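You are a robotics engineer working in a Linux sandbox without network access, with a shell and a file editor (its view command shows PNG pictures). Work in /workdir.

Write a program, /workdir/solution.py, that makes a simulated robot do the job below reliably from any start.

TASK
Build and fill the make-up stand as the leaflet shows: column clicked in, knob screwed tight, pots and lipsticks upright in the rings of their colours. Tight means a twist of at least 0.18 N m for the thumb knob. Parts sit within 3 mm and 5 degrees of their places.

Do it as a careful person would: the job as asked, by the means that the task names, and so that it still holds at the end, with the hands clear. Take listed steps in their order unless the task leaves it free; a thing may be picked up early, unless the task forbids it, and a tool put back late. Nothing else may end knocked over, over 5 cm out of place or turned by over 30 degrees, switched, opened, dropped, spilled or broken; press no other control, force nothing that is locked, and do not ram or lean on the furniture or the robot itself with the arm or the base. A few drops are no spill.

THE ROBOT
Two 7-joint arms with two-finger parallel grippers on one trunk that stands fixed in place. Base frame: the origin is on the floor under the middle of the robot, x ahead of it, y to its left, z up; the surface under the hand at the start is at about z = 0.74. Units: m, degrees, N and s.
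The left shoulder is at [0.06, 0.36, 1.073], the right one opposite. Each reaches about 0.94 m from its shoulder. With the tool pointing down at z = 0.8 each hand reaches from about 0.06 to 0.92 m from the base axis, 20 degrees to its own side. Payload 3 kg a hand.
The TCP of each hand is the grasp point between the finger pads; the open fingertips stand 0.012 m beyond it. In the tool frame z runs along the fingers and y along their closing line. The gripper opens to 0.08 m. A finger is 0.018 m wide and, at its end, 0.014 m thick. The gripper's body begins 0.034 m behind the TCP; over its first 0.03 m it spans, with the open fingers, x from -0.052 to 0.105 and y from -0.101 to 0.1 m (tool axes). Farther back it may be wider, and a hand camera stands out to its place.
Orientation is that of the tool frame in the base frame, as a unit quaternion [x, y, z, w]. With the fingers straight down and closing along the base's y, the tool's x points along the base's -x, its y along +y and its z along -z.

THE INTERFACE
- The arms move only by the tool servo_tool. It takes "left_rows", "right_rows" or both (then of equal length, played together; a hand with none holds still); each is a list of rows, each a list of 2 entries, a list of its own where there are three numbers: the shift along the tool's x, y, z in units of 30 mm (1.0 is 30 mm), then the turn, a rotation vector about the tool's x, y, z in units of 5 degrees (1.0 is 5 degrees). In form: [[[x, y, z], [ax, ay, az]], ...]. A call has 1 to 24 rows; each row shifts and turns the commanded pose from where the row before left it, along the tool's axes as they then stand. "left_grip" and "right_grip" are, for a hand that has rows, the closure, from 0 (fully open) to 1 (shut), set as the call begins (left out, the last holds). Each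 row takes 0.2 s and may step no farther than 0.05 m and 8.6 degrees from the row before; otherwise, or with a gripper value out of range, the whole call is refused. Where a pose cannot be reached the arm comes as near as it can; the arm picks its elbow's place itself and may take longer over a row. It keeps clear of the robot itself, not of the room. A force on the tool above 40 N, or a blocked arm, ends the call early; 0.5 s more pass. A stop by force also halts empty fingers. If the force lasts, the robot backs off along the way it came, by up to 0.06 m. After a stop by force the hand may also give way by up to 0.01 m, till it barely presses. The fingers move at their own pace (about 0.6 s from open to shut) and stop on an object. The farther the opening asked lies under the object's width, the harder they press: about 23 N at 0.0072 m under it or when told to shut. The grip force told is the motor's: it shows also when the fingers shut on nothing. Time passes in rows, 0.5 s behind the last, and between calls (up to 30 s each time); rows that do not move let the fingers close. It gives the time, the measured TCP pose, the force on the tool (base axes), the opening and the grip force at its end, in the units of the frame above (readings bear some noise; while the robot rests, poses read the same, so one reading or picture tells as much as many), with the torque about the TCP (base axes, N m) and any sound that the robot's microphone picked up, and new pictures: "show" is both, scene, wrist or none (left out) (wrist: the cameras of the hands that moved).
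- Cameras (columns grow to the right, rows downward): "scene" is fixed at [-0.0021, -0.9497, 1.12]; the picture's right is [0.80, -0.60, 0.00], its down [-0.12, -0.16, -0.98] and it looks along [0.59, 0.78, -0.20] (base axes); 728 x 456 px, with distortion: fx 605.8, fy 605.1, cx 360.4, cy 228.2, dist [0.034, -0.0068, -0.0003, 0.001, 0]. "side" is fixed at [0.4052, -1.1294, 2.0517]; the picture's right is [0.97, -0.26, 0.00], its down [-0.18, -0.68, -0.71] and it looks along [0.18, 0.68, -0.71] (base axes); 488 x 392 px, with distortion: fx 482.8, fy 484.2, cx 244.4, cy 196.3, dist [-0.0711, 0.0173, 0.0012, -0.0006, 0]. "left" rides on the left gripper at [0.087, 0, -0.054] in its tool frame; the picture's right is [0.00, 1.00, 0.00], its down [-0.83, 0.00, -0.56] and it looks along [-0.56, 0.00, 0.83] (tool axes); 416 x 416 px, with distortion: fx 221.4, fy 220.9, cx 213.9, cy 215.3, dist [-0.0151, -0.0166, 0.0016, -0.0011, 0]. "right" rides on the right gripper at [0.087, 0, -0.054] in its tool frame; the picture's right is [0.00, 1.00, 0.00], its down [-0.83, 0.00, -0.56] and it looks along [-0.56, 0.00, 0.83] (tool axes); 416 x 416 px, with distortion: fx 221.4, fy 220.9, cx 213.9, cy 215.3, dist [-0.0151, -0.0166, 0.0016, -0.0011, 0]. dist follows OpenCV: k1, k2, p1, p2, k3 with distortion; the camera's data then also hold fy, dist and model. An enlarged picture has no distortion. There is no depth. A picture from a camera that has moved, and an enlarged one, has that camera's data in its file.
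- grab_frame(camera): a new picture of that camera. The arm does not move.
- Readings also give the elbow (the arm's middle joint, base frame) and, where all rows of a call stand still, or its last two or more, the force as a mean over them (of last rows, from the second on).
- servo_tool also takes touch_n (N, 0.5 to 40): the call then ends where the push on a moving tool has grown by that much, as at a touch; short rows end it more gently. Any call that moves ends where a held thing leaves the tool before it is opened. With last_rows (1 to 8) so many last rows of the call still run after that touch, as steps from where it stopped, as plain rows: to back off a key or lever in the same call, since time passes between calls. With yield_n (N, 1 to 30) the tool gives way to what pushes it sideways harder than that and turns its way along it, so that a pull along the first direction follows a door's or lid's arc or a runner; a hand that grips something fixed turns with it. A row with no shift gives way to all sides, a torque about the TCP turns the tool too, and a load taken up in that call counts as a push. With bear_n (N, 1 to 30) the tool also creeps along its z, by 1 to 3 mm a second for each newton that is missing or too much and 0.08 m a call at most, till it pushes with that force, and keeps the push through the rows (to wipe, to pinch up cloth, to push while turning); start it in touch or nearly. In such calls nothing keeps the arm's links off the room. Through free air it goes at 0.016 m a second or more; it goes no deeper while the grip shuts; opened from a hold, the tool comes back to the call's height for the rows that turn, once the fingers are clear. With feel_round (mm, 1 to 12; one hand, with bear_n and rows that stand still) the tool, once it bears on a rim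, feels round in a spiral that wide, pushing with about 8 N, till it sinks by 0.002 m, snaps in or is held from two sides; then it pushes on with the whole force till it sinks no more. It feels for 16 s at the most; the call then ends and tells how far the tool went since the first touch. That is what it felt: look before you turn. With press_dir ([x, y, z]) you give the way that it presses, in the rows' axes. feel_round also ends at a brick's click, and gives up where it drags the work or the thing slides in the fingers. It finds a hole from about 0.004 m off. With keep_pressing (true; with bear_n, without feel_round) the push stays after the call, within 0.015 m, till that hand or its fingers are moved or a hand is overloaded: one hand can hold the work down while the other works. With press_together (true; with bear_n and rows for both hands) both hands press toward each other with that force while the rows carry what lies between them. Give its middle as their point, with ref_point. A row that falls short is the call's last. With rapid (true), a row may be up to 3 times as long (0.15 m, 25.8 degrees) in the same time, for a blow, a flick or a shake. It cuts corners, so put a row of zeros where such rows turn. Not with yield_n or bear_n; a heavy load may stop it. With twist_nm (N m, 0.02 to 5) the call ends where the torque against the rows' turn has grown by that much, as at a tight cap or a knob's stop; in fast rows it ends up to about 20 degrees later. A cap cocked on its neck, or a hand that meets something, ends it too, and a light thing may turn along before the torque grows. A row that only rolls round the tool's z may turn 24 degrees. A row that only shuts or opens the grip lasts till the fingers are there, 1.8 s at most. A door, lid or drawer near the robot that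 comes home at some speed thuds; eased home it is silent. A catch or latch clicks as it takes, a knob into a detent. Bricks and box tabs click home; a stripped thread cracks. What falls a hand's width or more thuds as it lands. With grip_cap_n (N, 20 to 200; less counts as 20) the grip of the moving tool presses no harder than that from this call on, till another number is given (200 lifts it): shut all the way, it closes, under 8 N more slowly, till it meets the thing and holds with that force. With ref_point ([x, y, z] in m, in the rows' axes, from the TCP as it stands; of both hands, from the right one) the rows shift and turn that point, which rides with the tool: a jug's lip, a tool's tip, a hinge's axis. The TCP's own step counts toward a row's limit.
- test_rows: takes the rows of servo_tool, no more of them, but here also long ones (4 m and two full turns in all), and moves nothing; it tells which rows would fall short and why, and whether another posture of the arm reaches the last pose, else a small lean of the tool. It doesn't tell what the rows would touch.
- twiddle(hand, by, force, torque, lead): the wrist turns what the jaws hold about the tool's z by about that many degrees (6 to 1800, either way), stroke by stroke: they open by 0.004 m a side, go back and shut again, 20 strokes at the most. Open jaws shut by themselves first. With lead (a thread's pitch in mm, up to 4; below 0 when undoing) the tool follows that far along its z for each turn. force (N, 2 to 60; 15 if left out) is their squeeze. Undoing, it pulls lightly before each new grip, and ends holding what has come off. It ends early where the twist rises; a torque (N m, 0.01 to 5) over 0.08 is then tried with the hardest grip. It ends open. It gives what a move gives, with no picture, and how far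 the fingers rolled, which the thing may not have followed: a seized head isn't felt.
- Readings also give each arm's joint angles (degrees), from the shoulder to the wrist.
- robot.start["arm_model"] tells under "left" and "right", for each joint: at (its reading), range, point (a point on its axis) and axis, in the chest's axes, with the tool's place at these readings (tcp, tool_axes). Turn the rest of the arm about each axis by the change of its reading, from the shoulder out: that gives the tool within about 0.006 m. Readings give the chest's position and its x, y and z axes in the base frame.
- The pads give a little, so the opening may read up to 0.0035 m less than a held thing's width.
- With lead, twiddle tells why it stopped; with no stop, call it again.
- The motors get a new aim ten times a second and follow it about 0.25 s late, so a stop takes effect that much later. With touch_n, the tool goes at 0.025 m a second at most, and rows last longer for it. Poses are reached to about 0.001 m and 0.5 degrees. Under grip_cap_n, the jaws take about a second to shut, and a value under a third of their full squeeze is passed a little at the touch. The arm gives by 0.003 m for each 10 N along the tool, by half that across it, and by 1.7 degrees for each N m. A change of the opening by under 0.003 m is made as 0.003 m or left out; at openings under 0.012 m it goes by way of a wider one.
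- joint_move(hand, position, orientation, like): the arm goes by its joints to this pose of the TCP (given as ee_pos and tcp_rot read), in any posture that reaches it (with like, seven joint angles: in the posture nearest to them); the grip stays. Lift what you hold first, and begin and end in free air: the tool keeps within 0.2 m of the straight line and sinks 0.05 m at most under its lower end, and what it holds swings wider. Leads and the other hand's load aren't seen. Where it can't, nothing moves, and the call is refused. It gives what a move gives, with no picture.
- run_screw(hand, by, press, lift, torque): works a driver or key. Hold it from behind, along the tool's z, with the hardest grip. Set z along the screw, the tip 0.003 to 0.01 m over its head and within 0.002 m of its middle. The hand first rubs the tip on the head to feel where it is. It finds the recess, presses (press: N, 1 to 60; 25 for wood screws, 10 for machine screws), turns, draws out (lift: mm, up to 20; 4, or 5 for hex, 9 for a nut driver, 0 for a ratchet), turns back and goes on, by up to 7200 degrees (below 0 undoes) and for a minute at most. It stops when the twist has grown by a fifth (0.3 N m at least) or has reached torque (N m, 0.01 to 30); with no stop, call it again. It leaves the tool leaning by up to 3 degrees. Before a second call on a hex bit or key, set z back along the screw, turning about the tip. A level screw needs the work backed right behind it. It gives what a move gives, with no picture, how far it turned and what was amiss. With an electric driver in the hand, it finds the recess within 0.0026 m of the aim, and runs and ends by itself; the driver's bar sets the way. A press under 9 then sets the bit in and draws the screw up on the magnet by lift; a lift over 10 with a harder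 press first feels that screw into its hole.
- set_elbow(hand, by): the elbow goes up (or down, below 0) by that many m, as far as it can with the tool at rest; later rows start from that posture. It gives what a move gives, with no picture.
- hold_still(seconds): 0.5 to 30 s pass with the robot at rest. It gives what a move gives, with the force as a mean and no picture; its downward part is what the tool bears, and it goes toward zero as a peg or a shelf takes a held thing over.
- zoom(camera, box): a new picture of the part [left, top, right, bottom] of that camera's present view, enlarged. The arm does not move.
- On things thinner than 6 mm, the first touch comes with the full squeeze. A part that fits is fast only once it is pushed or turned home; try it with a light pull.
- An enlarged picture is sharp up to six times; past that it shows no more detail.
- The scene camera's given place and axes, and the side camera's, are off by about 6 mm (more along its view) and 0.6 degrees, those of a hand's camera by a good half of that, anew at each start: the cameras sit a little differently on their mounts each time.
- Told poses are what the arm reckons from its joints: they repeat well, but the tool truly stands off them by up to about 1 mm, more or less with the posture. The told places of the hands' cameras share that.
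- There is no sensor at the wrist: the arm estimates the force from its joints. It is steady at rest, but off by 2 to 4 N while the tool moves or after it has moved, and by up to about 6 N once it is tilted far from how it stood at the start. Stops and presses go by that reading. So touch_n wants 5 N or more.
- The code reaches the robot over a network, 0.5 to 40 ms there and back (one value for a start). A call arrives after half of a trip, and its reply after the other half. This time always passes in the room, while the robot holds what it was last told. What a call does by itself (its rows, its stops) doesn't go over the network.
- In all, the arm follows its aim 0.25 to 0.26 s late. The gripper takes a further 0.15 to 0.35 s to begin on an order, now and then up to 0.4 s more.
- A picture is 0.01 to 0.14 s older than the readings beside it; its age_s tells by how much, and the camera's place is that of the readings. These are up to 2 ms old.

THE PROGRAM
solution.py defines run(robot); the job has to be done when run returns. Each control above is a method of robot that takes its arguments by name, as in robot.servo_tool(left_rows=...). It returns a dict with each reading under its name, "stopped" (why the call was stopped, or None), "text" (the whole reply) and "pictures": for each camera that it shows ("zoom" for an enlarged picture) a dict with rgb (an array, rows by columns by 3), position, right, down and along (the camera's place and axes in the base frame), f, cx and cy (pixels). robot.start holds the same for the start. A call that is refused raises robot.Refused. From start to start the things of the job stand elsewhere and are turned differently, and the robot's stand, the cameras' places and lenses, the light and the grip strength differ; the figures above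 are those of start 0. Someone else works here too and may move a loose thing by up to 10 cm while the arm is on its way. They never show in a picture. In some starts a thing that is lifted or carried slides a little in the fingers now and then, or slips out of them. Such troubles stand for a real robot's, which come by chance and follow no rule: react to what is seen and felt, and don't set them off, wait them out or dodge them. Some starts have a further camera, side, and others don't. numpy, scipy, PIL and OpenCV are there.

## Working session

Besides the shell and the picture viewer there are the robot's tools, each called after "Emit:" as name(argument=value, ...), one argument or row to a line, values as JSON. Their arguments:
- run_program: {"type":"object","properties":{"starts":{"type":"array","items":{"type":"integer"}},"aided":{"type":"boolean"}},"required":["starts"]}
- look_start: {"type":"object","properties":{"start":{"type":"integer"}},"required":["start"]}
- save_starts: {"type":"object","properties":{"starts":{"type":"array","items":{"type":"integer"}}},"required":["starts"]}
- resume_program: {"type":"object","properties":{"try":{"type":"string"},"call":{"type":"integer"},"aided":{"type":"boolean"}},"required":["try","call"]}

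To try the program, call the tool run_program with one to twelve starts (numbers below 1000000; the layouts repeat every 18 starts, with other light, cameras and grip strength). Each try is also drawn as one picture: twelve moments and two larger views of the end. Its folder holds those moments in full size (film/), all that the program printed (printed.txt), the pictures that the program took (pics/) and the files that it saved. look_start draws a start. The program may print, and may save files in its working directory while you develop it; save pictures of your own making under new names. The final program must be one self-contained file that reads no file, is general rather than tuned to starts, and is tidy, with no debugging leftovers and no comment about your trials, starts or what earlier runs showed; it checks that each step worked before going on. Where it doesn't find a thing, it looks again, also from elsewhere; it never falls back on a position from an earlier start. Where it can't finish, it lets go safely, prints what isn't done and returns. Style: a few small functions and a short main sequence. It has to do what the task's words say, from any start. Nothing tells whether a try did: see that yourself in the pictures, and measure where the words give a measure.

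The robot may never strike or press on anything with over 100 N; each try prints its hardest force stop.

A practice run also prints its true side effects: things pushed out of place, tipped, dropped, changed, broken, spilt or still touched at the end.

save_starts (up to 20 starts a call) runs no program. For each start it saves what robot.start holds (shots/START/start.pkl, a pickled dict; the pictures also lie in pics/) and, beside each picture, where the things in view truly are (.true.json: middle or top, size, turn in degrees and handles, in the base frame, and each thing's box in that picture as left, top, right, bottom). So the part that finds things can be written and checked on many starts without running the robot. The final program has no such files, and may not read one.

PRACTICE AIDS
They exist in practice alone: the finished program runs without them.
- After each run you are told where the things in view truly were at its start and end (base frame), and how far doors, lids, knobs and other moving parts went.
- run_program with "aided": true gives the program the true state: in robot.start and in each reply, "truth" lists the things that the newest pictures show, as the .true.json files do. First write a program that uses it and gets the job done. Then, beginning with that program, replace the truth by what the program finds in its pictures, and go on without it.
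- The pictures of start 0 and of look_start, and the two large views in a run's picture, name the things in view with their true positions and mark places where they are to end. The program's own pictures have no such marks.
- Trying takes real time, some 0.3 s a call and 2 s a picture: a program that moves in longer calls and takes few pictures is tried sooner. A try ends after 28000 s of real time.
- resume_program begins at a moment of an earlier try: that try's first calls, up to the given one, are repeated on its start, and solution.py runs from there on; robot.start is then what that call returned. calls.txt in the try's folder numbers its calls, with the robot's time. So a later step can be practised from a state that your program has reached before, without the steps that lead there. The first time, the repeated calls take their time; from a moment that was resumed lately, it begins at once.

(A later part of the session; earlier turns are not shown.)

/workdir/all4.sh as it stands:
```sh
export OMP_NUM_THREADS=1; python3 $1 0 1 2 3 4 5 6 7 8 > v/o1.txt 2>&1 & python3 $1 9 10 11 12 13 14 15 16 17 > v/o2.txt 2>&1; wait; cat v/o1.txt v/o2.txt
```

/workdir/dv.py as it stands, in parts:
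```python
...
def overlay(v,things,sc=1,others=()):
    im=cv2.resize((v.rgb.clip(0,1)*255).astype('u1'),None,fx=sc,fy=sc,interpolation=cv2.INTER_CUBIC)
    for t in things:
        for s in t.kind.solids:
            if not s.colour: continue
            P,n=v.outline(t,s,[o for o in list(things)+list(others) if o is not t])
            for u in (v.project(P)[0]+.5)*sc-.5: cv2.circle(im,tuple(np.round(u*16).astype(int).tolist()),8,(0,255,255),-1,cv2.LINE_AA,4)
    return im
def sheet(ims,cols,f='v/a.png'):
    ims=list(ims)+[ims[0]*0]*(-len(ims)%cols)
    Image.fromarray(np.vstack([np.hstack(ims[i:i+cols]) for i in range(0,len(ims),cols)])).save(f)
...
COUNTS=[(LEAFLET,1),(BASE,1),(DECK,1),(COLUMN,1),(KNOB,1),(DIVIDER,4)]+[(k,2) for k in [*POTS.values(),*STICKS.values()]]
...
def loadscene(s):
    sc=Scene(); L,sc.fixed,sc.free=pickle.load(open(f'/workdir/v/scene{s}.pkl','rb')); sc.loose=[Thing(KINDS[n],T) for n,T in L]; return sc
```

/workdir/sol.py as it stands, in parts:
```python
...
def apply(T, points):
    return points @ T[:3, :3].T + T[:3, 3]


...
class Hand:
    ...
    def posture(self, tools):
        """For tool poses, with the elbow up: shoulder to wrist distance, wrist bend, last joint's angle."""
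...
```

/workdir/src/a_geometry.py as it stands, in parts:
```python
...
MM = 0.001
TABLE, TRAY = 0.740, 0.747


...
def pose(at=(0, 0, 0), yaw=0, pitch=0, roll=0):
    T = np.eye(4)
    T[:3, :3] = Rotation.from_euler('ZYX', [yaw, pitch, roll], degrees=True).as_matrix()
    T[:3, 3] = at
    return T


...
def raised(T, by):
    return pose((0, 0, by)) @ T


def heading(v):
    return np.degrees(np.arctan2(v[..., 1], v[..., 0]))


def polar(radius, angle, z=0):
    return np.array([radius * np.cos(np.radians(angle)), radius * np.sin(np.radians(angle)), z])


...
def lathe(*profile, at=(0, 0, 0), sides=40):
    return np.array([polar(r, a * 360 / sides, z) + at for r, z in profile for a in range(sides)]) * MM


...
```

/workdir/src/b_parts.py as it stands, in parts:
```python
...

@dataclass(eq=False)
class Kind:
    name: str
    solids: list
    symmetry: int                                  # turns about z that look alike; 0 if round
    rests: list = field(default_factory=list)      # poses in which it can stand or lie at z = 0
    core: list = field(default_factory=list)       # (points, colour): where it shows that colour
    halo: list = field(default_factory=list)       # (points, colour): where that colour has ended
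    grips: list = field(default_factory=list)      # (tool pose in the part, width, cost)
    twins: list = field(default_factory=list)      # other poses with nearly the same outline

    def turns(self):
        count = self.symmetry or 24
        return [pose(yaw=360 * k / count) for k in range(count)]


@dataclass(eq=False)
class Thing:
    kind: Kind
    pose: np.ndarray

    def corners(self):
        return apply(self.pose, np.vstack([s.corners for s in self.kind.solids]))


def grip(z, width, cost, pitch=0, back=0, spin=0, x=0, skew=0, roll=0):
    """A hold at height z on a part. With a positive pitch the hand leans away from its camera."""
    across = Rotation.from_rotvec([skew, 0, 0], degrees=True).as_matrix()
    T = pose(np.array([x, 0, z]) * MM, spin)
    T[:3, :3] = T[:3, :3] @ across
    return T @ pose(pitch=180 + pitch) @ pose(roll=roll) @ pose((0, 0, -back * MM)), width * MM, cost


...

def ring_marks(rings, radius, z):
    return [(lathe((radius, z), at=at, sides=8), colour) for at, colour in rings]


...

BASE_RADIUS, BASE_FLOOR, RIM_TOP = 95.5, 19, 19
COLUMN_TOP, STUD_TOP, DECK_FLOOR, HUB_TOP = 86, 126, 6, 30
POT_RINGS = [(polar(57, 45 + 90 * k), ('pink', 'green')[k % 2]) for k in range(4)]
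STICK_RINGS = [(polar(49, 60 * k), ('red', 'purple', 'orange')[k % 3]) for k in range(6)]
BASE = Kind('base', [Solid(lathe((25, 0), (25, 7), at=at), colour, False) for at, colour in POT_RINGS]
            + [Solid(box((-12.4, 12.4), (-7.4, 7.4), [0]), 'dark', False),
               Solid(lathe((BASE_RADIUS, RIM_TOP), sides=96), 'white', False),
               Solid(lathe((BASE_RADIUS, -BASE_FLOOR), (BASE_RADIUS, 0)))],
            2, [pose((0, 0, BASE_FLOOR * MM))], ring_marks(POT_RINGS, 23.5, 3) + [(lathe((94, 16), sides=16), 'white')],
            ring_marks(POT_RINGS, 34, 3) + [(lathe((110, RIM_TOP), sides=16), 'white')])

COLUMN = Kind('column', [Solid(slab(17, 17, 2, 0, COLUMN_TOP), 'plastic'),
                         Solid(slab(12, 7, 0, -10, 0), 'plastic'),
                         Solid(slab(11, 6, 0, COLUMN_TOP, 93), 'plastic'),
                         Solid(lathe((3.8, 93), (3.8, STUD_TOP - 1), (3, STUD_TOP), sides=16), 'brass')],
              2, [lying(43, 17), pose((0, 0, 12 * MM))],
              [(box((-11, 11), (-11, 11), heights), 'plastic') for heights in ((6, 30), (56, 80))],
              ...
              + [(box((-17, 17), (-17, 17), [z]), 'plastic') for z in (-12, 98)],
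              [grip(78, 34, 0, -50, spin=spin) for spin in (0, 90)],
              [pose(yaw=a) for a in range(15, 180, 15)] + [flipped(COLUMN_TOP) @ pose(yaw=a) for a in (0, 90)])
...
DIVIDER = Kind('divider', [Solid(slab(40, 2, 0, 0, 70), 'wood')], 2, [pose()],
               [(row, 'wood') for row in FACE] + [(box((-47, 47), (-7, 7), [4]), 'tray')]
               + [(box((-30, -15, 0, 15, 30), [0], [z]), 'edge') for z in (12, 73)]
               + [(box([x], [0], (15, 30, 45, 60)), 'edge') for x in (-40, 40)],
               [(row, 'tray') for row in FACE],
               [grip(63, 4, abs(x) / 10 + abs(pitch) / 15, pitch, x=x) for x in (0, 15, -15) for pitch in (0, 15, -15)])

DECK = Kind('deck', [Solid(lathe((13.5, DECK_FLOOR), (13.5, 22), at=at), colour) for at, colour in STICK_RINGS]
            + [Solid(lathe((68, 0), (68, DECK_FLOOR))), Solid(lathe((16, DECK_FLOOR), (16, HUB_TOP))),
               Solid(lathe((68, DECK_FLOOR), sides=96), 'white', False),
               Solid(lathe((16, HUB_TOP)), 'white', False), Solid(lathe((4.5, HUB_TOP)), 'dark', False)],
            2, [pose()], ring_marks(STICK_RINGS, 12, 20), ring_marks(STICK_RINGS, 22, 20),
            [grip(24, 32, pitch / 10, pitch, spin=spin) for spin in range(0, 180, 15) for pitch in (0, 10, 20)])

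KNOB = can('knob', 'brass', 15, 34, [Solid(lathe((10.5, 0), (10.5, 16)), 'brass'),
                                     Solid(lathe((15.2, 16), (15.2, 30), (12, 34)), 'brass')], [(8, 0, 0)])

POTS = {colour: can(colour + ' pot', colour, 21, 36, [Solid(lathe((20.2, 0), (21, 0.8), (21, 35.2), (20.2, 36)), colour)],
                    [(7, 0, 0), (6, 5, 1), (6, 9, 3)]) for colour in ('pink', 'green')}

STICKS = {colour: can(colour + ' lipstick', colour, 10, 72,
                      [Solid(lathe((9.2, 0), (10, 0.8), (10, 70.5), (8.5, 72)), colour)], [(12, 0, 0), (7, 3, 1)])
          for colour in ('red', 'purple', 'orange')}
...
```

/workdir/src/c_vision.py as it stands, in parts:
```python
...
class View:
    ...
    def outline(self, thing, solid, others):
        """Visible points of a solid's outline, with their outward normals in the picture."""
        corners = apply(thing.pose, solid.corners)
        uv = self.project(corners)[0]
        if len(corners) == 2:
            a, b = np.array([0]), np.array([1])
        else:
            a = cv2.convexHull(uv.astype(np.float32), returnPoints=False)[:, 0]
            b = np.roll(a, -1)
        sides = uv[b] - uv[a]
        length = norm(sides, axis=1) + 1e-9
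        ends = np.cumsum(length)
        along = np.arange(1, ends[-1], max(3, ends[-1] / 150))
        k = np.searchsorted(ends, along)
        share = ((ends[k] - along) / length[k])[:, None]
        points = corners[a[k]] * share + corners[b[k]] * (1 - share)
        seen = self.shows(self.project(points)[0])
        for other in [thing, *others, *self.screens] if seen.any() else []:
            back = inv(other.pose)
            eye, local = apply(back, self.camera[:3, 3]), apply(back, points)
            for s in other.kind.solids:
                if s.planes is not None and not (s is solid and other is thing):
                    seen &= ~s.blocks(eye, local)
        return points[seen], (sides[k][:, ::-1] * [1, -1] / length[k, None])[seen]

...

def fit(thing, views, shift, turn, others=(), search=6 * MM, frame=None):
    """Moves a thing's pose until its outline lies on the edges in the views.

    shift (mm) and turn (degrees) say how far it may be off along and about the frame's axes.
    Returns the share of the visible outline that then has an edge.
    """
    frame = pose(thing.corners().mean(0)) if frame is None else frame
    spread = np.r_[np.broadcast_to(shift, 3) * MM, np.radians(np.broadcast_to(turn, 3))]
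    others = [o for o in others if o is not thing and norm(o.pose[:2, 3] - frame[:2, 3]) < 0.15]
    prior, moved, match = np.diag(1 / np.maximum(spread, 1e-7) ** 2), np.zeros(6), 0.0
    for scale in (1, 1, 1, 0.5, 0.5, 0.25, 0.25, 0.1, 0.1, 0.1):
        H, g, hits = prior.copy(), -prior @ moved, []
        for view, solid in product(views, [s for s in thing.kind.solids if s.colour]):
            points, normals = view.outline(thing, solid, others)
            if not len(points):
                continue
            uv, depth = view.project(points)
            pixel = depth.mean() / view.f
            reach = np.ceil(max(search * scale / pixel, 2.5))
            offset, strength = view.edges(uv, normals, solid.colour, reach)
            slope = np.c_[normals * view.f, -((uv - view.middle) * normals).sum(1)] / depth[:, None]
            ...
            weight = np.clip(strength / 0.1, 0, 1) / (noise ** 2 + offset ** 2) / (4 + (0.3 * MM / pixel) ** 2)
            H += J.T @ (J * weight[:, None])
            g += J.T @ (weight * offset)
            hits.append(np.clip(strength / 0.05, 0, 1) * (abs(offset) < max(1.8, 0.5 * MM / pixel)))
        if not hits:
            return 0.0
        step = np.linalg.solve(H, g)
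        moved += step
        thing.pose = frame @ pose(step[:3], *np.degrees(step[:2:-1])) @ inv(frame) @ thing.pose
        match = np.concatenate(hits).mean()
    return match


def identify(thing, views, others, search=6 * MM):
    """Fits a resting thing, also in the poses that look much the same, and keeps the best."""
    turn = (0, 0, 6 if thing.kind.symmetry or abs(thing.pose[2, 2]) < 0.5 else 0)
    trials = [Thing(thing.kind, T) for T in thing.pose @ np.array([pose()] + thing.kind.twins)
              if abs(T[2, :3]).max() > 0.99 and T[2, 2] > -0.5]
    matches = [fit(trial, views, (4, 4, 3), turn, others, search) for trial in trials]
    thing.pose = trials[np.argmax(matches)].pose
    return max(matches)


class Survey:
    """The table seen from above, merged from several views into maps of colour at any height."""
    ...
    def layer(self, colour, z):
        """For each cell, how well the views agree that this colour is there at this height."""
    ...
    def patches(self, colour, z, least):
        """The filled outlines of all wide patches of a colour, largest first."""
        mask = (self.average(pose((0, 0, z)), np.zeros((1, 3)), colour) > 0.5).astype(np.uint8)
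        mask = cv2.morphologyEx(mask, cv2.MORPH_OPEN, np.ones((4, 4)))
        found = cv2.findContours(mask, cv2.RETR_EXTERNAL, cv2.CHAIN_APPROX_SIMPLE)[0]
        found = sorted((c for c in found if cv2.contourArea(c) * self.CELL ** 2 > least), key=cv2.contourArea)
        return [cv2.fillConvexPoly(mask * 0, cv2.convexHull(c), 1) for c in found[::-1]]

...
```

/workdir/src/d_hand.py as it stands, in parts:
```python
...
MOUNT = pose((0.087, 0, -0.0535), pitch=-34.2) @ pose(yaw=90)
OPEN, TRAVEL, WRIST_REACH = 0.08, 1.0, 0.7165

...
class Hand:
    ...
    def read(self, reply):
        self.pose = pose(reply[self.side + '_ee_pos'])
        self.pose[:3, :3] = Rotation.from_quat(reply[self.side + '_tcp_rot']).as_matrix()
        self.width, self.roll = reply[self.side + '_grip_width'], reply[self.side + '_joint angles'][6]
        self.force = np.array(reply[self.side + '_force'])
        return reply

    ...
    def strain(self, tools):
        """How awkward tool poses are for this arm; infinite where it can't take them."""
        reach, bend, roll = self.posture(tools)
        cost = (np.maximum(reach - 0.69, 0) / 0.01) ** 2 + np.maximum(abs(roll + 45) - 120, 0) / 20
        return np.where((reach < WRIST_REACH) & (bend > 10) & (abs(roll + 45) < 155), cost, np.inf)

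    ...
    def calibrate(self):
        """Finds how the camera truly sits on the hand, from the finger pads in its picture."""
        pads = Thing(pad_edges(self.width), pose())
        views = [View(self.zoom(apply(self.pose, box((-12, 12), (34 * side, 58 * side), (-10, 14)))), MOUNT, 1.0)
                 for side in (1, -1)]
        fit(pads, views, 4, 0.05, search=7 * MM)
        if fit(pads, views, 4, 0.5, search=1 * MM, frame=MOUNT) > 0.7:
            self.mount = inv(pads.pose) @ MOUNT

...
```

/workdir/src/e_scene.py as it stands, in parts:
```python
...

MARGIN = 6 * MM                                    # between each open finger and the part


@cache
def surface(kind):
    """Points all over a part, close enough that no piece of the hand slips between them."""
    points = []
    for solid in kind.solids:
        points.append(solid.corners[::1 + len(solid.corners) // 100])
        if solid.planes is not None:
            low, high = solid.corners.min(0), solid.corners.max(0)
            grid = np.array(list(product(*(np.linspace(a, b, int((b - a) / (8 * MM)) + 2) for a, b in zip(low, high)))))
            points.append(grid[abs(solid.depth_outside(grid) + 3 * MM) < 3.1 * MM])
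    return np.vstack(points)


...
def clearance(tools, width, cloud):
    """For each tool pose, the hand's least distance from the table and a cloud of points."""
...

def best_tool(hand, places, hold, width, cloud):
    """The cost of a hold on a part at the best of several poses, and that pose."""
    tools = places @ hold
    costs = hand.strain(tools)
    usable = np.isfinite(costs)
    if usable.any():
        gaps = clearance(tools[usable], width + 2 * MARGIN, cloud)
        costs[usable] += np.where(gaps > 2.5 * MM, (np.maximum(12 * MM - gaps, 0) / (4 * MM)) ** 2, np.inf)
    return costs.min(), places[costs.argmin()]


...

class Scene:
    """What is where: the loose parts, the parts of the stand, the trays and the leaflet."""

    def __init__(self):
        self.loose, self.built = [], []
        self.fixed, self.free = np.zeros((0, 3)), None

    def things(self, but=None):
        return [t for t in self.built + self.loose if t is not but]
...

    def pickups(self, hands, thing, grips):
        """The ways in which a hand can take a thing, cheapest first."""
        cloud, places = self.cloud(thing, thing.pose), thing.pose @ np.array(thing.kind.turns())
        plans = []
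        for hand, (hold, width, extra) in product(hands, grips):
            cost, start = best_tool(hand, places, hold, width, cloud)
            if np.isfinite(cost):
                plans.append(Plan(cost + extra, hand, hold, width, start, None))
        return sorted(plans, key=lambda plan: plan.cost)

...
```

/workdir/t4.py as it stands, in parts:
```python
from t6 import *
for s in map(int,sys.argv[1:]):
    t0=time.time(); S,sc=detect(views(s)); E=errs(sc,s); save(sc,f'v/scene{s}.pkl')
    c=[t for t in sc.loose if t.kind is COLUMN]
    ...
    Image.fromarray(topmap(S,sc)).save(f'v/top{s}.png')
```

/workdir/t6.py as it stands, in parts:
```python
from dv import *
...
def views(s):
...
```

View /workdir/v/a.png

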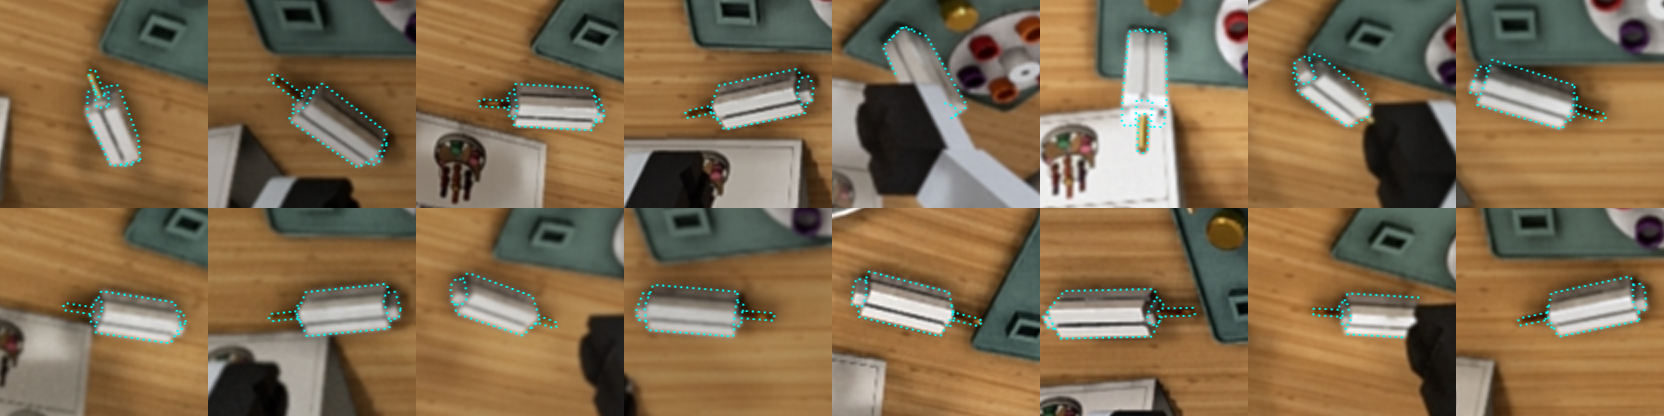

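```bash
cd /workdir && python3 - <<'E'
p='src/b_parts.py'; s=open(p).read()
s=s.replace("""    grips: list = field(default_factory=list)      # (tool pose in the part, width, cost)
""","""    grips: list = field(default_factory=list)
""")
a=s.index("def grip("); b=s.index("def ring_marks")
s=s[:a]+'''class Grip:
    """A hold at height z on a part. With a positive pitch the hand leans away from its camera.

    back takes the part out to the fingertips. A skew grip squares the part up as it closes.
    A rough grip only serves to bring the part to a better place.
    """

    def __init__(self, z, width, cost, pitch=0, back=0, spin=0, x=0, y=0, skew=0, rough=False):
        self.hold, self.approach = (pose(yaw=spin) @ pose(np.array([x, y, z]) * MM, roll=turn) @ pose(pitch=180 + pitch)
                                    @ pose((0, 0, -back * MM)) for turn in (0, skew))
        self.width, self.cost, self.rough = width * MM, cost, rough
        self.opening = min((width + 12 + 0.8 * abs(skew)) * MM, OPEN)


def can(name, colour, radius, height, solids, holds, lean):
    """A round part. holds: (depth under its top, back, cost). lean: the most pitch for fitting it."""
    halo = [np.array([polar(radius + 6, a + turn, z) for turn in (-25, 25) for z in (0, height)]) * MM
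            for a in (0, 90, 180, 270)]
    core = lathe((radius - 3, 3), (radius - 3, height / 2), (radius - 3, height - 1), sides=6)
    grips = [Grip(height - depth, 2 * radius, cost + abs(pitch) / 15, pitch, back, rough=abs(pitch) > lean)
             for depth, back, cost in holds for pitch in (0, 15, -15, 30, -30, 38, 45, -45)]
    return Kind(name, solids, 0, [pose()], [(core, colour)], [(h, colour) for h in halo], grips)


'''+s[b:]
s=s.replace("BASE_RADIUS, BASE_FLOOR, RIM_TOP = 95.5, 19, 19","BASE_RADIUS, BASE_FLOOR, RIM_TOP = 95.5, 19, 19")
s=s.replace("""[(lathe((110, RIM_TOP), sides=16), 'white')])""","""[(lathe((110, RIM_TOP), sides=16), 'white')],
            [Grip(21, 3, 0, spin=a + b, y=y) for a in (0, 90) for b in (20, 45, 70) for y in (-94, 94)])""")
s=s.replace("[grip(78, 34, 0, -50, spin=spin) for spin in (0, 90)],","""[Grip(78, 34, back / 3, -50, back, spin) for spin in (0, 90) for back in (0, 3)]
              + [Grip(z, 34, abs(skew) / 10 + abs(z - 43) / 20, pitch, 4, spin, skew=skew, rough=True) for z in (12, 43, 74)
                 for pitch in (-135, -115, -90, -65, -45, 45, 65, 90, 115, 135) for spin in (0, 90)
                 for skew in (0, -20, 20, -35, 35)],""")
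s=s.replace("[grip(63,","[Grip(63,")
s=s.replace("[grip(24, 32, pitch / 10, pitch, spin=spin) for spin in range(0, 180, 15) for pitch in (0, 10, 20)]","[Grip(25, 32, abs(pitch) / 10, pitch, spin=spin) for spin in (0, 60, 120) for pitch in (0, 10, -10, 20)]")
s=s.replace("[(8, 0, 0)])","[(8, 0, 0)], 0)").replace("(6, 9, 3)]) for","(6, 9, 3)], 30) for").replace("(7, 3, 1)])","(7, 3, 1)], 30)")
s=s.rstrip('\n')+'''


@dataclass(eq=False)
class Seat:
    """Where a part belongs, in the frame of the base, and how deep it goes in."""
    kind: Kind
    pose: np.ndarray
    depth: float


DECK_SEAT = pose((0, 0, COLUMN_TOP * MM))
STAGES = [[Seat(COLUMN, pose(), 10 * MM)],
          [Seat(POTS[colour], pose(at * MM), 7 * MM) for at, colour in POT_RINGS],
          [Seat(DIVIDER, pose(polar(52 * MM, a), a), COLUMN_TOP * MM) for a in (0, 90, 180, 270)],
          [Seat(DECK, DECK_SEAT, 40 * MM)],
          [Seat(KNOB, raised(DECK_SEAT, HUB_TOP * MM), 10 * MM)],
          [Seat(STICKS[colour], DECK_SEAT @ pose((at + [0, 0, DECK_FLOOR]) * MM), 16 * MM) for at, colour in STICK_RINGS]]


'''
open(p,'w').write(s)
p='src/a_geometry.py'; s=open(p).read()
s=s.replace("TABLE, TRAY = 0.740, 0.747","TABLE, TRAY = 0.740, 0.747\nOPEN = 0.08")
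open(p,'w').write(s)
p='src/d_hand.py'; s=open(p).read()
s=s.replace("OPEN, TRAVEL, WRIST_REACH = 0.08, 1.0, 0.7165","TRAVEL, WRIST_REACH = 1.0, 0.7165")
s=s.replace("fit(pads, views","fit([pads], views")
open(p,'w').write(s)
p='src/c_vision.py'; s=open(p).read()
s=s.replace("def fit(thing, views,","def fit(group, views,").replace("Moves a thing's pose until its outline lies","Moves a group of things as one until their outlines lie").replace("how far it may be off","how far they may be off")
s=s.replace("frame = pose(thing.corners().mean(0))","frame = pose(group[0].corners().mean(0))")
s=s.replace("others = [o for o in others if o is not thing and norm(o.pose[:2, 3] - frame[:2, 3]) < 0.15]","others = group + [o for o in others if o not in group and norm(o.pose[:2, 3] - frame[:2, 3]) < 0.15]")
s=s.replace("for view, solid in product(views, [s for s in thing.kind.solids if s.colour]):","for view, (thing, solid) in product(views, [(t, s) for t in group for s in t.kind.solids if s.colour]):")
s=s.replace("        thing.pose = frame @ pose(step[:3]","        for thing in group:\n            thing.pose = frame @ pose(step[:3]")
s=s.replace("for other in [thing, *others, *self.screens] if","for other in others + self.screens if")
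s=s.replace("matches = [fit(trial, views, (4, 4, 3), turn, others, search) for trial in trials]","matches = [fit([trial], views, (4, 4, 3), turn, [o for o in others if o is not thing], search) for trial in trials]")
open(p,'w').write(s)
p='dv.py'; s=open(p).read()
s=s.replace("[o for o in list(things)+list(others) if o is not t]","list(things)+list(others)")
open(p,'w').write(s)

p='src/e_scene.py'; s=open(p).read()
s=s.replace("MARGIN = 6 * MM                                    # between each open finger and the part\n\n\n","")
a=s.index("def best_tool"); b=s.index("class Scene")
s=s[:a]+'''def best_place(hand, places, hold, opening, cloud):
    """Of several poses of a part, the one that suits a hold best, and what that costs."""
    tools = places @ hold
    costs = hand.strain(tools)
    usable = np.isfinite(costs)
    if usable.any():
        gaps = clearance(tools[usable], opening, cloud)
        costs[usable] += np.where(gaps > 2.5 * MM, (np.maximum(12 * MM - gaps, 0) / (4 * MM)) ** 2, np.inf)
    return costs.min(), places[costs.argmin()]


@dataclass
class Plan:
    cost: float
    hand: Hand
    thing: Thing
    grip: Grip
    start: np.ndarray                              # the pose of the thing in which the grip is meant
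    goal: np.ndarray = None


'''+s[b:]
a=s.index("    def pickups")
s=s[:a]+'''    def pickups(self, hands, thing, rough=False):
        """The ways in which a hand can take a thing, cheapest first."""
        cloud, places = self.cloud(thing, thing.pose), thing.pose @ np.array(thing.kind.turns())
        plans = []
        for hand, grip in product(hands, [g for g in thing.kind.grips if rough or not g.rough]):
            cost, start = best_place(hand, places, grip.approach, grip.opening, cloud)
            if np.isfinite(cost):
                plans.append(Plan(cost + grip.cost, hand, thing, grip, start))
        return sorted(plans, key=lambda plan: plan.cost)

    def landing(self, plan, hold):
        """The cost of putting a thing at its goal with a hold, and the best of its like poses there."""
        places = plan.goal @ np.array(plan.thing.kind.turns())
        return best_place(plan.hand, places, hold, plan.grip.width + 12 * MM, self.cloud(plan.thing, plan.goal))

    def complete(self, pickups, goal):
        """The cheapest of the pickups with which the thing can also be put at the goal, or None."""
        best = None
        for plan in pickups:
            if best and plan.cost > best.cost:
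                break
            plan = replace(plan, goal=goal)
            plan.cost += self.landing(plan, plan.grip.hold)[0]
            if plan.cost < (best.cost if best else np.inf):
                best = plan
        return best


'''
open(p,'w').write(s)
E
./build.sh; cat > t9.py <<'E'
from t6 import *
H=[Hand(FakeRobot,'left'),Hand(FakeRobot,'right')]
def desc(p):
    if not p: return '-'
    T=p.start@p.grip.approach
    return '%s%.1f/t%.0f'%(p.hand.side[0],p.cost,np.degrees(np.arccos(-T[2,2])))
for s in map(int,sys.argv[1:]):
    t0=time.time(); sc=loadscene(s); out=[]
    base=[t for t in sc.loose if t.kind is BASE][0]; base.pose=pose((.64,.04,.759),heading(base.pose[:3,0]))
    sc.loose.remove(base); sc.built=[base]
    for st in STAGES:
        o=[]; seats=list(st)
        while seats:
            L=[(p,seat) for t in sc.loose if any(t.kind is q.kind for q in seats) for P in [sc.pickups(H,t)] for seat in seats if seat.kind is t.kind for p in [sc.complete(P,base.pose@seat.pose)] if p]
            if L: p,seat=min(L,key=lambda x:x[0].cost); t=p.thing; o.append(desc(p))
            else:
                seat=seats[0]; t=[t for t in sc.loose if t.kind is seat.kind][0]; P=sc.pickups(H,t,True); o.append('R'+desc(P[0] if P else None))
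            seats.remove(seat); sc.loose.remove(t); t.pose=base.pose@seat.pose; sc.built.append(t)
        out.append(' '.join(o) if len(o)<2 or any('R' in x for x in o) else max(o,key=lambda x:float(x[1:].split('/')[0])))
    print(s,'%.0fs'%(time.time()-t0),' | '.join(out))
E
sh all4.sh t9.py
```

```text
/workdir/t9.py:6: RuntimeWarning: invalid value encountered in arccos
  return '%s%.1f/t%.0f'%(p.hand.side[0],p.cost,np.degrees(np.arccos(-T[2,2])))
0 2s Rl1.6/t65 | r5.7/t30 | l1.1/t15 | l0.6/t0 | l0.1/t0 | r2.1/t30
1 2s R- | r2.9/t0 r2.9/t0 r2.9/t0 Rr12.0/t38 | l0.8/t0 | l0.0/t0 | l0.0/t0 | l2.1/t15
2 2s Rl1.6/t65 | r12.8/t30 | l1.1/t15 | l1.1/t10 | l0.0/t0 | l2.1/t15
3 2s R- | r2.9/t0 r2.9/t0 r3.3/t0 Rr10.2/t38 | l1.2/t0 | l0.0/t0 | l0.0/t0 | r2.1/t15
4 2s Rl7.8/t45 | r8.5/t30 | l1.5/t0 | l0.0/t0 | l0.0/t0 | r2.1/t15
5 2s l3.4/t40 | r3.3/tnan | l1.8/t0 | l0.0/t0 | l0.0/t0 | r2.1/t15
6 2s Rl12.4/t25 | r3.0/t30 | l1.8/t0 | l0.1/t0 | l0.0/t0 | r2.1/t15
7 2s Rl7.0/t45 | r3.2/t30 | l1.1/t15 | l0.0/t0 | l0.0/t0 | r2.1/t15
8 2s Rl3.4/t40 | r11.0/t30 | l1.5/t0 | l0.0/t0 | l0.0/t0 | r2.1/t15
/workdir/t9.py:6: RuntimeWarning: invalid value encountered in arccos
  return '%s%.1f/t%.0f'%(p.hand.side[0],p.cost,np.degrees(np.arccos(-T[2,2])))
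9 3s R- | l3.6/t30 | l1.1/t15 | l0.0/t0 | l0.0/t0 | l2.1/t15
10 1s Rl6.0/t25 | r2.9/t0 r2.9/t0 r3.6/t30 Rr10.3/t38 | l1.5/t0 | l0.0/t0 | l0.0/t0 | r2.1/t15
11 2s Rl0.3/t25 | r2.9/t0 r7.4/t15 r8.5/t30 Rr9.1/t38 | l1.1/t15 | l1.8/t10 | l0.0/t0 | r2.1/t15
12 2s Rl0.9/t25 | r2.9/t0 r3.0/t0 r2.9/t0 Rr9.1/t38 | l0.8/t0 | l0.0/t0 | l0.0/t0 | r2.1/t15
13 2s Rl8.3/t45 | r2.9/t0 r2.9/t0 r3.0/t30 Rr8.1/t45 | l1.1/t15 | l0.3/tnan | l0.0/t0 | l2.1/t15
14 4s Rl0.4/t45 | r2.9/t0 r6.8/t15 l7.7/t30 R- | l1.1/t15 | l2.8/t10 | l0.0/t0 | r6.0/t30
15 2s Rl0.7/t45 | r2.9/t0 r3.4/t30 r3.6/t30 Rr10.5/t38 | l1.1/t15 | l0.0/t0 | l0.0/t0 | r2.3/t30
16 2s Rl0.7/t25 | r3.0/t30 | l1.1/t15 | l0.0/t0 | l2.4/t0 | r2.1/t15
17 2s Rl3.0/t45 | r2.9/t0 r3.0/t30 r3.3/t0 Rr9.8/t38 | l0.8/tnan | l0.0/t0 | l0.0/t0 | l2.1/t15
```

```bash
cd /workdir && cat > t10.py <<'E'
from t6 import *
H=[Hand(FakeRobot,'left'),Hand(FakeRobot,'right')]
for s in map(int,sys.argv[1:]):
    sc=loadscene(s); base=[t for t in sc.loose if t.kind is BASE][0]; base.pose=pose((.64,.02,.759),heading(base.pose[:3,0]))
    c=[t for t in sc.loose if t.kind is COLUMN][0]; print(s,'base yaw',round(heading(base.pose[:3,0])))
    for name,T0 in(('pick',c.pose),('put',base.pose)):
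      for g in COLUMN.grips[:4]:
        for tr in COLUMN.turns():
            T=T0@tr@g.hold; r,b,q=H[0].posture(T)
            if r<.73 and g.cost==(name=='pick' and abs(c.pose[2,2])<.5) and T[2,2]<0: print('  ',name,'dir %.0f reach %.3f bend %.0f q7 %.0f gap %.1f'%(heading(T[:3,2]),r,b,q,1000*clearance(T[None],g.opening,sc.cloud(c,T0))[0]))
E
python3 t10.py 0 2 14 6 7 8
```

```text
0 base yaw 8
   pick dir 1 reach 0.702 bend 13 q7 -184 gap 0.0
   put dir 8 reach 0.546 bend 30 q7 -223 gap 9.9
   put dir 98 reach 0.712 bend 105 q7 -219 gap 9.9
   put dir -82 reach 0.553 bend 41 q7 -132 gap 9.9
2 base yaw -56
   pick dir 2 reach 0.709 bend 16 q7 -185 gap 0.0
   put dir -56 reach 0.551 bend 22 q7 -145 gap 9.9
   put dir 34 reach 0.569 bend 50 q7 131 gap 9.9
   put dir -146 reach 0.683 bend 92 q7 -138 gap 9.9
14 base yaw 79
   pick dir -4 reach 0.683 bend 11 q7 -168 gap 0.0
   pick dir 86 reach 0.701 bend 71 q7 115 gap 44.0
   put dir 79 reach 0.669 bend 86 q7 -224 gap 9.9
   put dir -101 reach 0.580 bend 54 q7 -131 gap 9.9
   put dir -11 reach 0.556 bend 18 q7 -210 gap 9.9
6 base yaw -47
   pick dir 37 reach 0.719 bend 44 q7 -99 gap 6.0
   pick dir -13 reach 0.691 bend 46 q7 94 gap -82.2
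   put dir -47 reach 0.559 bend 16 q7 -153 gap 9.9
   put dir 43 reach 0.585 bend 57 q7 131 gap 9.9
   put dir -137 reach 0.662 bend 84 q7 -135 gap 9.9
7 base yaw -90
   pick dir -4 reach 0.681 bend 50 q7 79 gap -82.8
   pick dir 46 reach 0.728 bend 57 q7 -91 gap 6.5
   put dir -90 reach 0.561 bend 46 q7 -131 gap 9.9
   put dir 90 reach 0.695 bend 97 q7 -221 gap 9.9
   put dir -0 reach 0.548 bend 25 q7 -219 gap 9.9
8 base yaw -6
   pick dir 15 reach 0.691 bend 22 q7 -95 gap 5.8
   put dir -6 reach 0.552 bend 21 q7 -214 gap 9.9
   put dir 84 reach 0.681 bend 91 q7 -223 gap 9.9
   put dir -96 reach 0.571 bend 51 q7 -131 gap 9.9
```

```bash
cd /workdir && cat > t10.py <<'E'
from t6 import *
H=[Hand(FakeRobot,'left'),Hand(FakeRobot,'right')]
ims=[]
for s in (1,3,9,13,4,14):
    sc=loadscene(s); c=[t for t in sc.loose if t.kind is COLUMN][0]
    if s==14: c=max([t for t in sc.loose if t.kind is POTS['green']],key=lambda t:t.pose[0,3])
    cl=sc.cloud(c,c.pose); R=[]
    G=[((z,p,sk),Grip(z,34,0,p,4,sp,skew=sk)) for z in (10,25,43,60,76) for p in (-140,-135,-130,-125,-50,-45,45,50,125,130,135,140) for sp in (0,90) for sk in (-50,-45,-40,-35,35,40,45,50)] if s!=14 else [(g.cost,g) for g in c.kind.grips]
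    for n,g in G:
        for tr in c.kind.turns():
            T=c.pose@tr@g.approach
            if T[2,2]>-.3 : continue
            r,b,q=H[0].posture(T)
            if r<.73 and abs(q+45)<155: R.append((round(float(r),3),n,round(1000*float(clearance(T[None],g.opening,cl)[0]),1)))
    R.sort(); print(s,(c.pose[:2,3]*1000).round(),[r for r in R if r[2]>1][:5],'any',R[:1])
    im=np.zeros((310,700,3),'u1'); im[sc.free]=40
    for p in sc.cloud():
        i,j=((p[:2]-Survey.GRID[0,0])/Survey.CELL).astype(int)
        if 0<=i<310 and 0<=j<700: im[i,j]=(255,255,int(np.clip((p[2]-.74)*3000,0,255)))
    ims.append(im[::-1,::-1][:,100:450])
sheet(ims,3)
E
python3 t10.py
```

```text
1 [920. 294.] [(0.709, (10, 135, -50), 9.3), (0.709, (10, 140, -50), 9.1), (0.709, (25, 135, -50), 9.3), (0.71, (10, 130, -50), 9.4), (0.71, (25, 130, -50), 9.4)] any [(0.702, (10, -125, -35), -59.3)]Traceback (most recent call last):
  File "/workdir/t10.py", line 16, in <module>
    im=np.zeros((310,700,3),'u1'); im[sc.free]=40
                                   ~~^^^^^^^^^
IndexError: boolean index did not match indexed array along axis 0; size of axis is 310 but size of corresponding boolean axis is 311
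```

View /workdir/v/a.png

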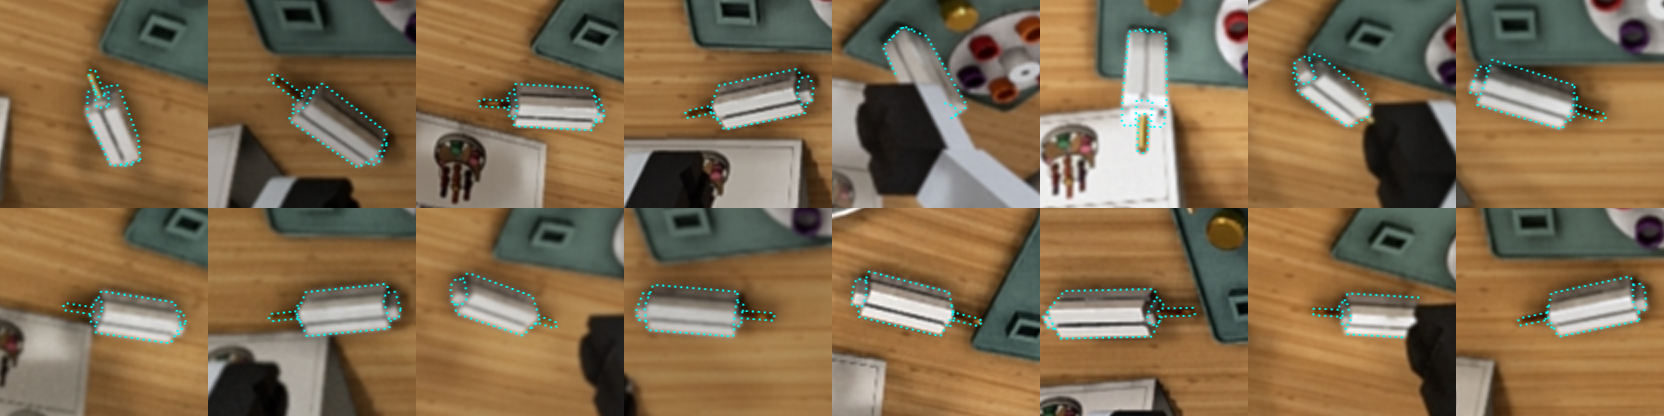

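```bash
cd /workdir && sed -i "s/np.zeros((310,700,3),'u1')/np.zeros((*sc.free.shape,3),'u1')/; s/\[:5\],'any'/[:4],'skew<=40',[r for r in R if r[2]>1 and s!=14 and abs(r[1][2])<=40][:2],'any'/" t10.py && python3 t10.py
```

```text
1 [920. 294.] [(0.709, (10, 135, -50), 9.3), (0.709, (10, 140, -50), 9.1), (0.709, (25, 135, -50), 9.3), (0.71, (10, 130, -50), 9.4)] skew<=40 [(0.715, (25, 140, -40), 8.6), (0.716, (10, 140, -40), 7.8)] any [(0.702, (10, -125, -35), -59.3)]
3 [926. 364.] [(0.711, (10, 130, 50), 9.6), (0.711, (10, 135, 50), 9.5), (0.712, (10, 140, 45), 9.3), (0.712, (10, 140, 50), 9.3)] skew<=40 [(0.715, (10, 140, 40), 9.3), (0.716, (10, 135, 40), 9.5)] any [(0.706, (10, -125, 35), -59.1)]
9 [922. 460.] [(0.713, (25, 135, 50), 1.6), (0.715, (43, 135, 50), 1.4), (0.716, (25, 130, 45), 6.4), (0.717, (43, 135, 45), 1.2)] skew<=40 [(0.719, (10, 130, 40), 1.8), (0.719, (43, 135, 40), 1.3)] any [(0.709, (10, -125, 35), -59.2)]
13 [904. 382.] [(0.695, (10, 130, 50), 9.1), (0.696, (10, 130, 45), 9.1), (0.697, (25, 130, 50), 9.1), (0.698, (10, 130, 40), 9.1)] skew<=40 [(0.698, (10, 130, 40), 9.1), (0.698, (10, 135, 40), 5.7)] any [(0.691, (10, -125, 35), -59.6)]
4 [886. 341.] [(0.682, (25, 125, -50), 4.0), (0.683, (25, 125, -45), 2.7), (0.686, (25, 125, -40), 1.8), (0.686, (43, 125, -50), 7.5)] skew<=40 [(0.686, (25, 125, -40), 1.8), (0.689, (25, 130, -40), 1.9)] any [(0.677, (10, -125, -35), -61.4)]
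14 [883.  63.] [(0.698, 5.533333333333333, 23.7), (0.702, 3.533333333333333, 21.8), (0.705, 5.533333333333333, 23.4), (0.706, 2.533333333333333, 17.2)] skew<=40 [] any [(0.698, 5.533333333333333, 23.7)]
```

View /workdir/v/a.png

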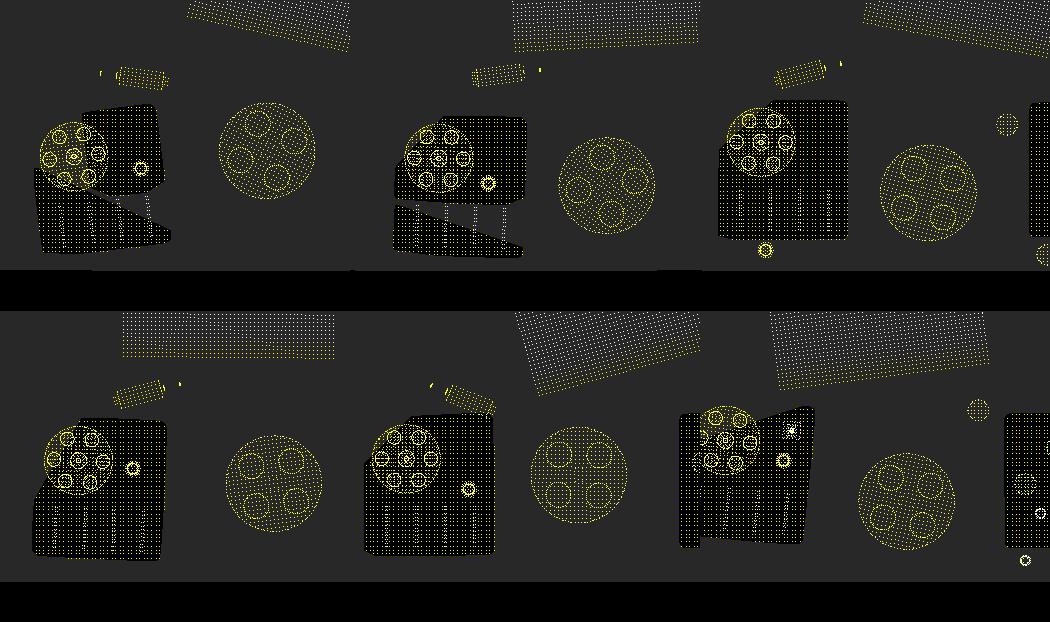

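```bash
cd /workdir && python3 - <<'E'
p='src/e_scene.py'; s=open(p).read()
s=s.replace("int((b - a) / (8 * MM)) + 2)","2 * int((b - a) / (16 * MM)) + 3)")
s=s.replace('''def best_place(''','''@cache
def grips_of(kind):
    """Those grips in which the open hand stays clear of the part itself."""
    aloft = pose((0, 0, 2))
    return [g for g in kind.grips if clearance((aloft @ g.approach)[None], g.opening, apply(aloft, surface(kind))) > 2 * MM]


def best_place(''')
s=s.replace("[g for g in thing.kind.grips if rough","[g for g in grips_of(thing.kind) if rough")
open(p,'w').write(s)
p='src/b_parts.py'; s=open(p).read()
s=s.replace("for z in (12, 43, 74)\n","for z in (10, 43, 76)\n").replace("(-135, -115, -90, -65, -45, 45, 65, 90, 115, 135)","(-130, -110, -90, -65, 50, 65, 90, 110, 125, 135)").replace("(0, -20, 20, -35, 35)","(0, -15, 15, -25, 25, -35, 35)").replace("0.8 * abs(skew)","1.2 * abs(skew)")
open(p,'w').write(s)
p='src/c_vision.py'; s=open(p).read()
s=s.replace("""        mask = cv2.morphologyEx(mask, cv2.MORPH_OPEN, np.ones((4, 4)))
""","""        mask = cv2.morphologyEx(cv2.morphologyEx(mask, cv2.MORPH_OPEN, np.ones((4, 4))), cv2.MORPH_CLOSE, np.ones((21, 21)))
""")
open(p,'w').write(s)
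E
./build.sh; python3 -c "
from dv import *
for k,n in COUNTS: print(k.name,len(k.grips),len(grips_of(k)),end='; ')
print([g in grips_of(COLUMN) for g in COLUMN.grips[:4]])
"; sed -i 's/np.arccos(-T\[2,2\])/np.arccos(min(1,-T[2,2]))/; s/(.64,.04,.759)/(.64,.01,.759)/' t9.py; sh all4.sh t4.py >/dev/null; sh all4.sh t9.py | cut -d'|' -f1,2
```

```text
leaflet 0 0; base 12 8; deck 12 9; column 424 318; knob 8 8; divider 9 9; pink pot 24 24; green pot 24 24; red lipstick 16 16; purple lipstick 16 16; orange lipstick 16 16; [True, True, True, True]
0 3s Rl1.6/t65 | r6.0/t30 
1 2s R- | r2.9/t0 r2.9/t0 r2.9/t0 R- 
2 3s Rl1.6/t65 | r11.8/t30 
3 2s R- | r2.9/t0 r2.9/t0 r3.1/t0 Rr10.2/t38 
4 4s Rl8.1/t35 | r8.2/t30 
5 2s l3.4/t40 | r3.3/t0 
6 2s Rl11.8/t25 | r3.0/t30 
7 2s Rl9.4/t25 | r3.2/t30 
8 2s Rl3.4/t40 | r11.0/t30 
9 7s R- | l6.5/t0 
10 2s Rl4.6/t35 | r2.9/t0 r2.9/t0 r3.6/t30 Rr10.3/t38 
11 4s Rl0.2/t20 | r2.9/t0 r7.4/t15 r8.5/t30 Rr9.1/t38 
12 2s Rl0.7/t20 | r2.9/t0 r2.9/t0 r2.9/t0 Rr9.1/t38 
13 2s Rl9.1/t45 | r2.9/t0 r2.9/t0 r3.0/t30 Rr8.1/t45 
14 7s Rl1.6/t50 | l7.7/t30 
15 2s Rl0.5/t35 | r2.9/t0 r3.4/t30 r3.6/t0 Rr10.5/t38 
16 2s Rl0.5/t20 | r3.4/t30 
17 2s Rl4.0/t25 | r2.9/t0 r3.0/t30 r3.3/t0 Rr9.8/t38 
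```

```bash
cd /workdir && cat > t10.py <<'E'
from t6 import *
ims=[]
for s in range(18):
    S=Survey(views(s)); out=[]
    for m in S.patches('tray',TRAY,.004):
        (cx,cy),(w,h),a=cv2.minAreaRect(cv2.findNonZero(m)); out.append('%.0fx%.0f'%((2*w,2*h) if abs(a)<45 else (2*h,2*w)))
    print(s,out,end=' ')
    if s in(1,9,14,4):
        im=np.dstack([S.layer('tray',TRAY)[S.PAD:-S.PAD,S.PAD:-S.PAD]*255,sum(S.patches('tray',TRAY,.004))*80,S.table*80]).astype('u1'); ims.append(im[::-1,::-1])
sheet(ims,2)
E
python3 t10.py
```

```text
0 ['238x268', '263x282'] 1 ['236x270', '262x281'] 2 ['236x270', '260x283'] 3 ['238x270', '262x283'] 4 ['236x268', '258x284'] 5 ['236x270', '258x210', '254x26'] 6 ['238x270', '262x280'] 7 ['278x270', '139x176', '255x40'] 8 ['236x268', '263x282'] 9 ['236x268', '258x278'] 10 ['236x268', '256x176', '258x66'] 11 ['236x270', '260x280'] 12 ['236x316', '260x282'] 13 ['236x268', '262x283'] 14 ['236x268', '263x282'] 15 ['236x270', '262x283'] 16 ['236x268', '180x177', '258x42'] 17 ['236x268', '260x285'] 
```

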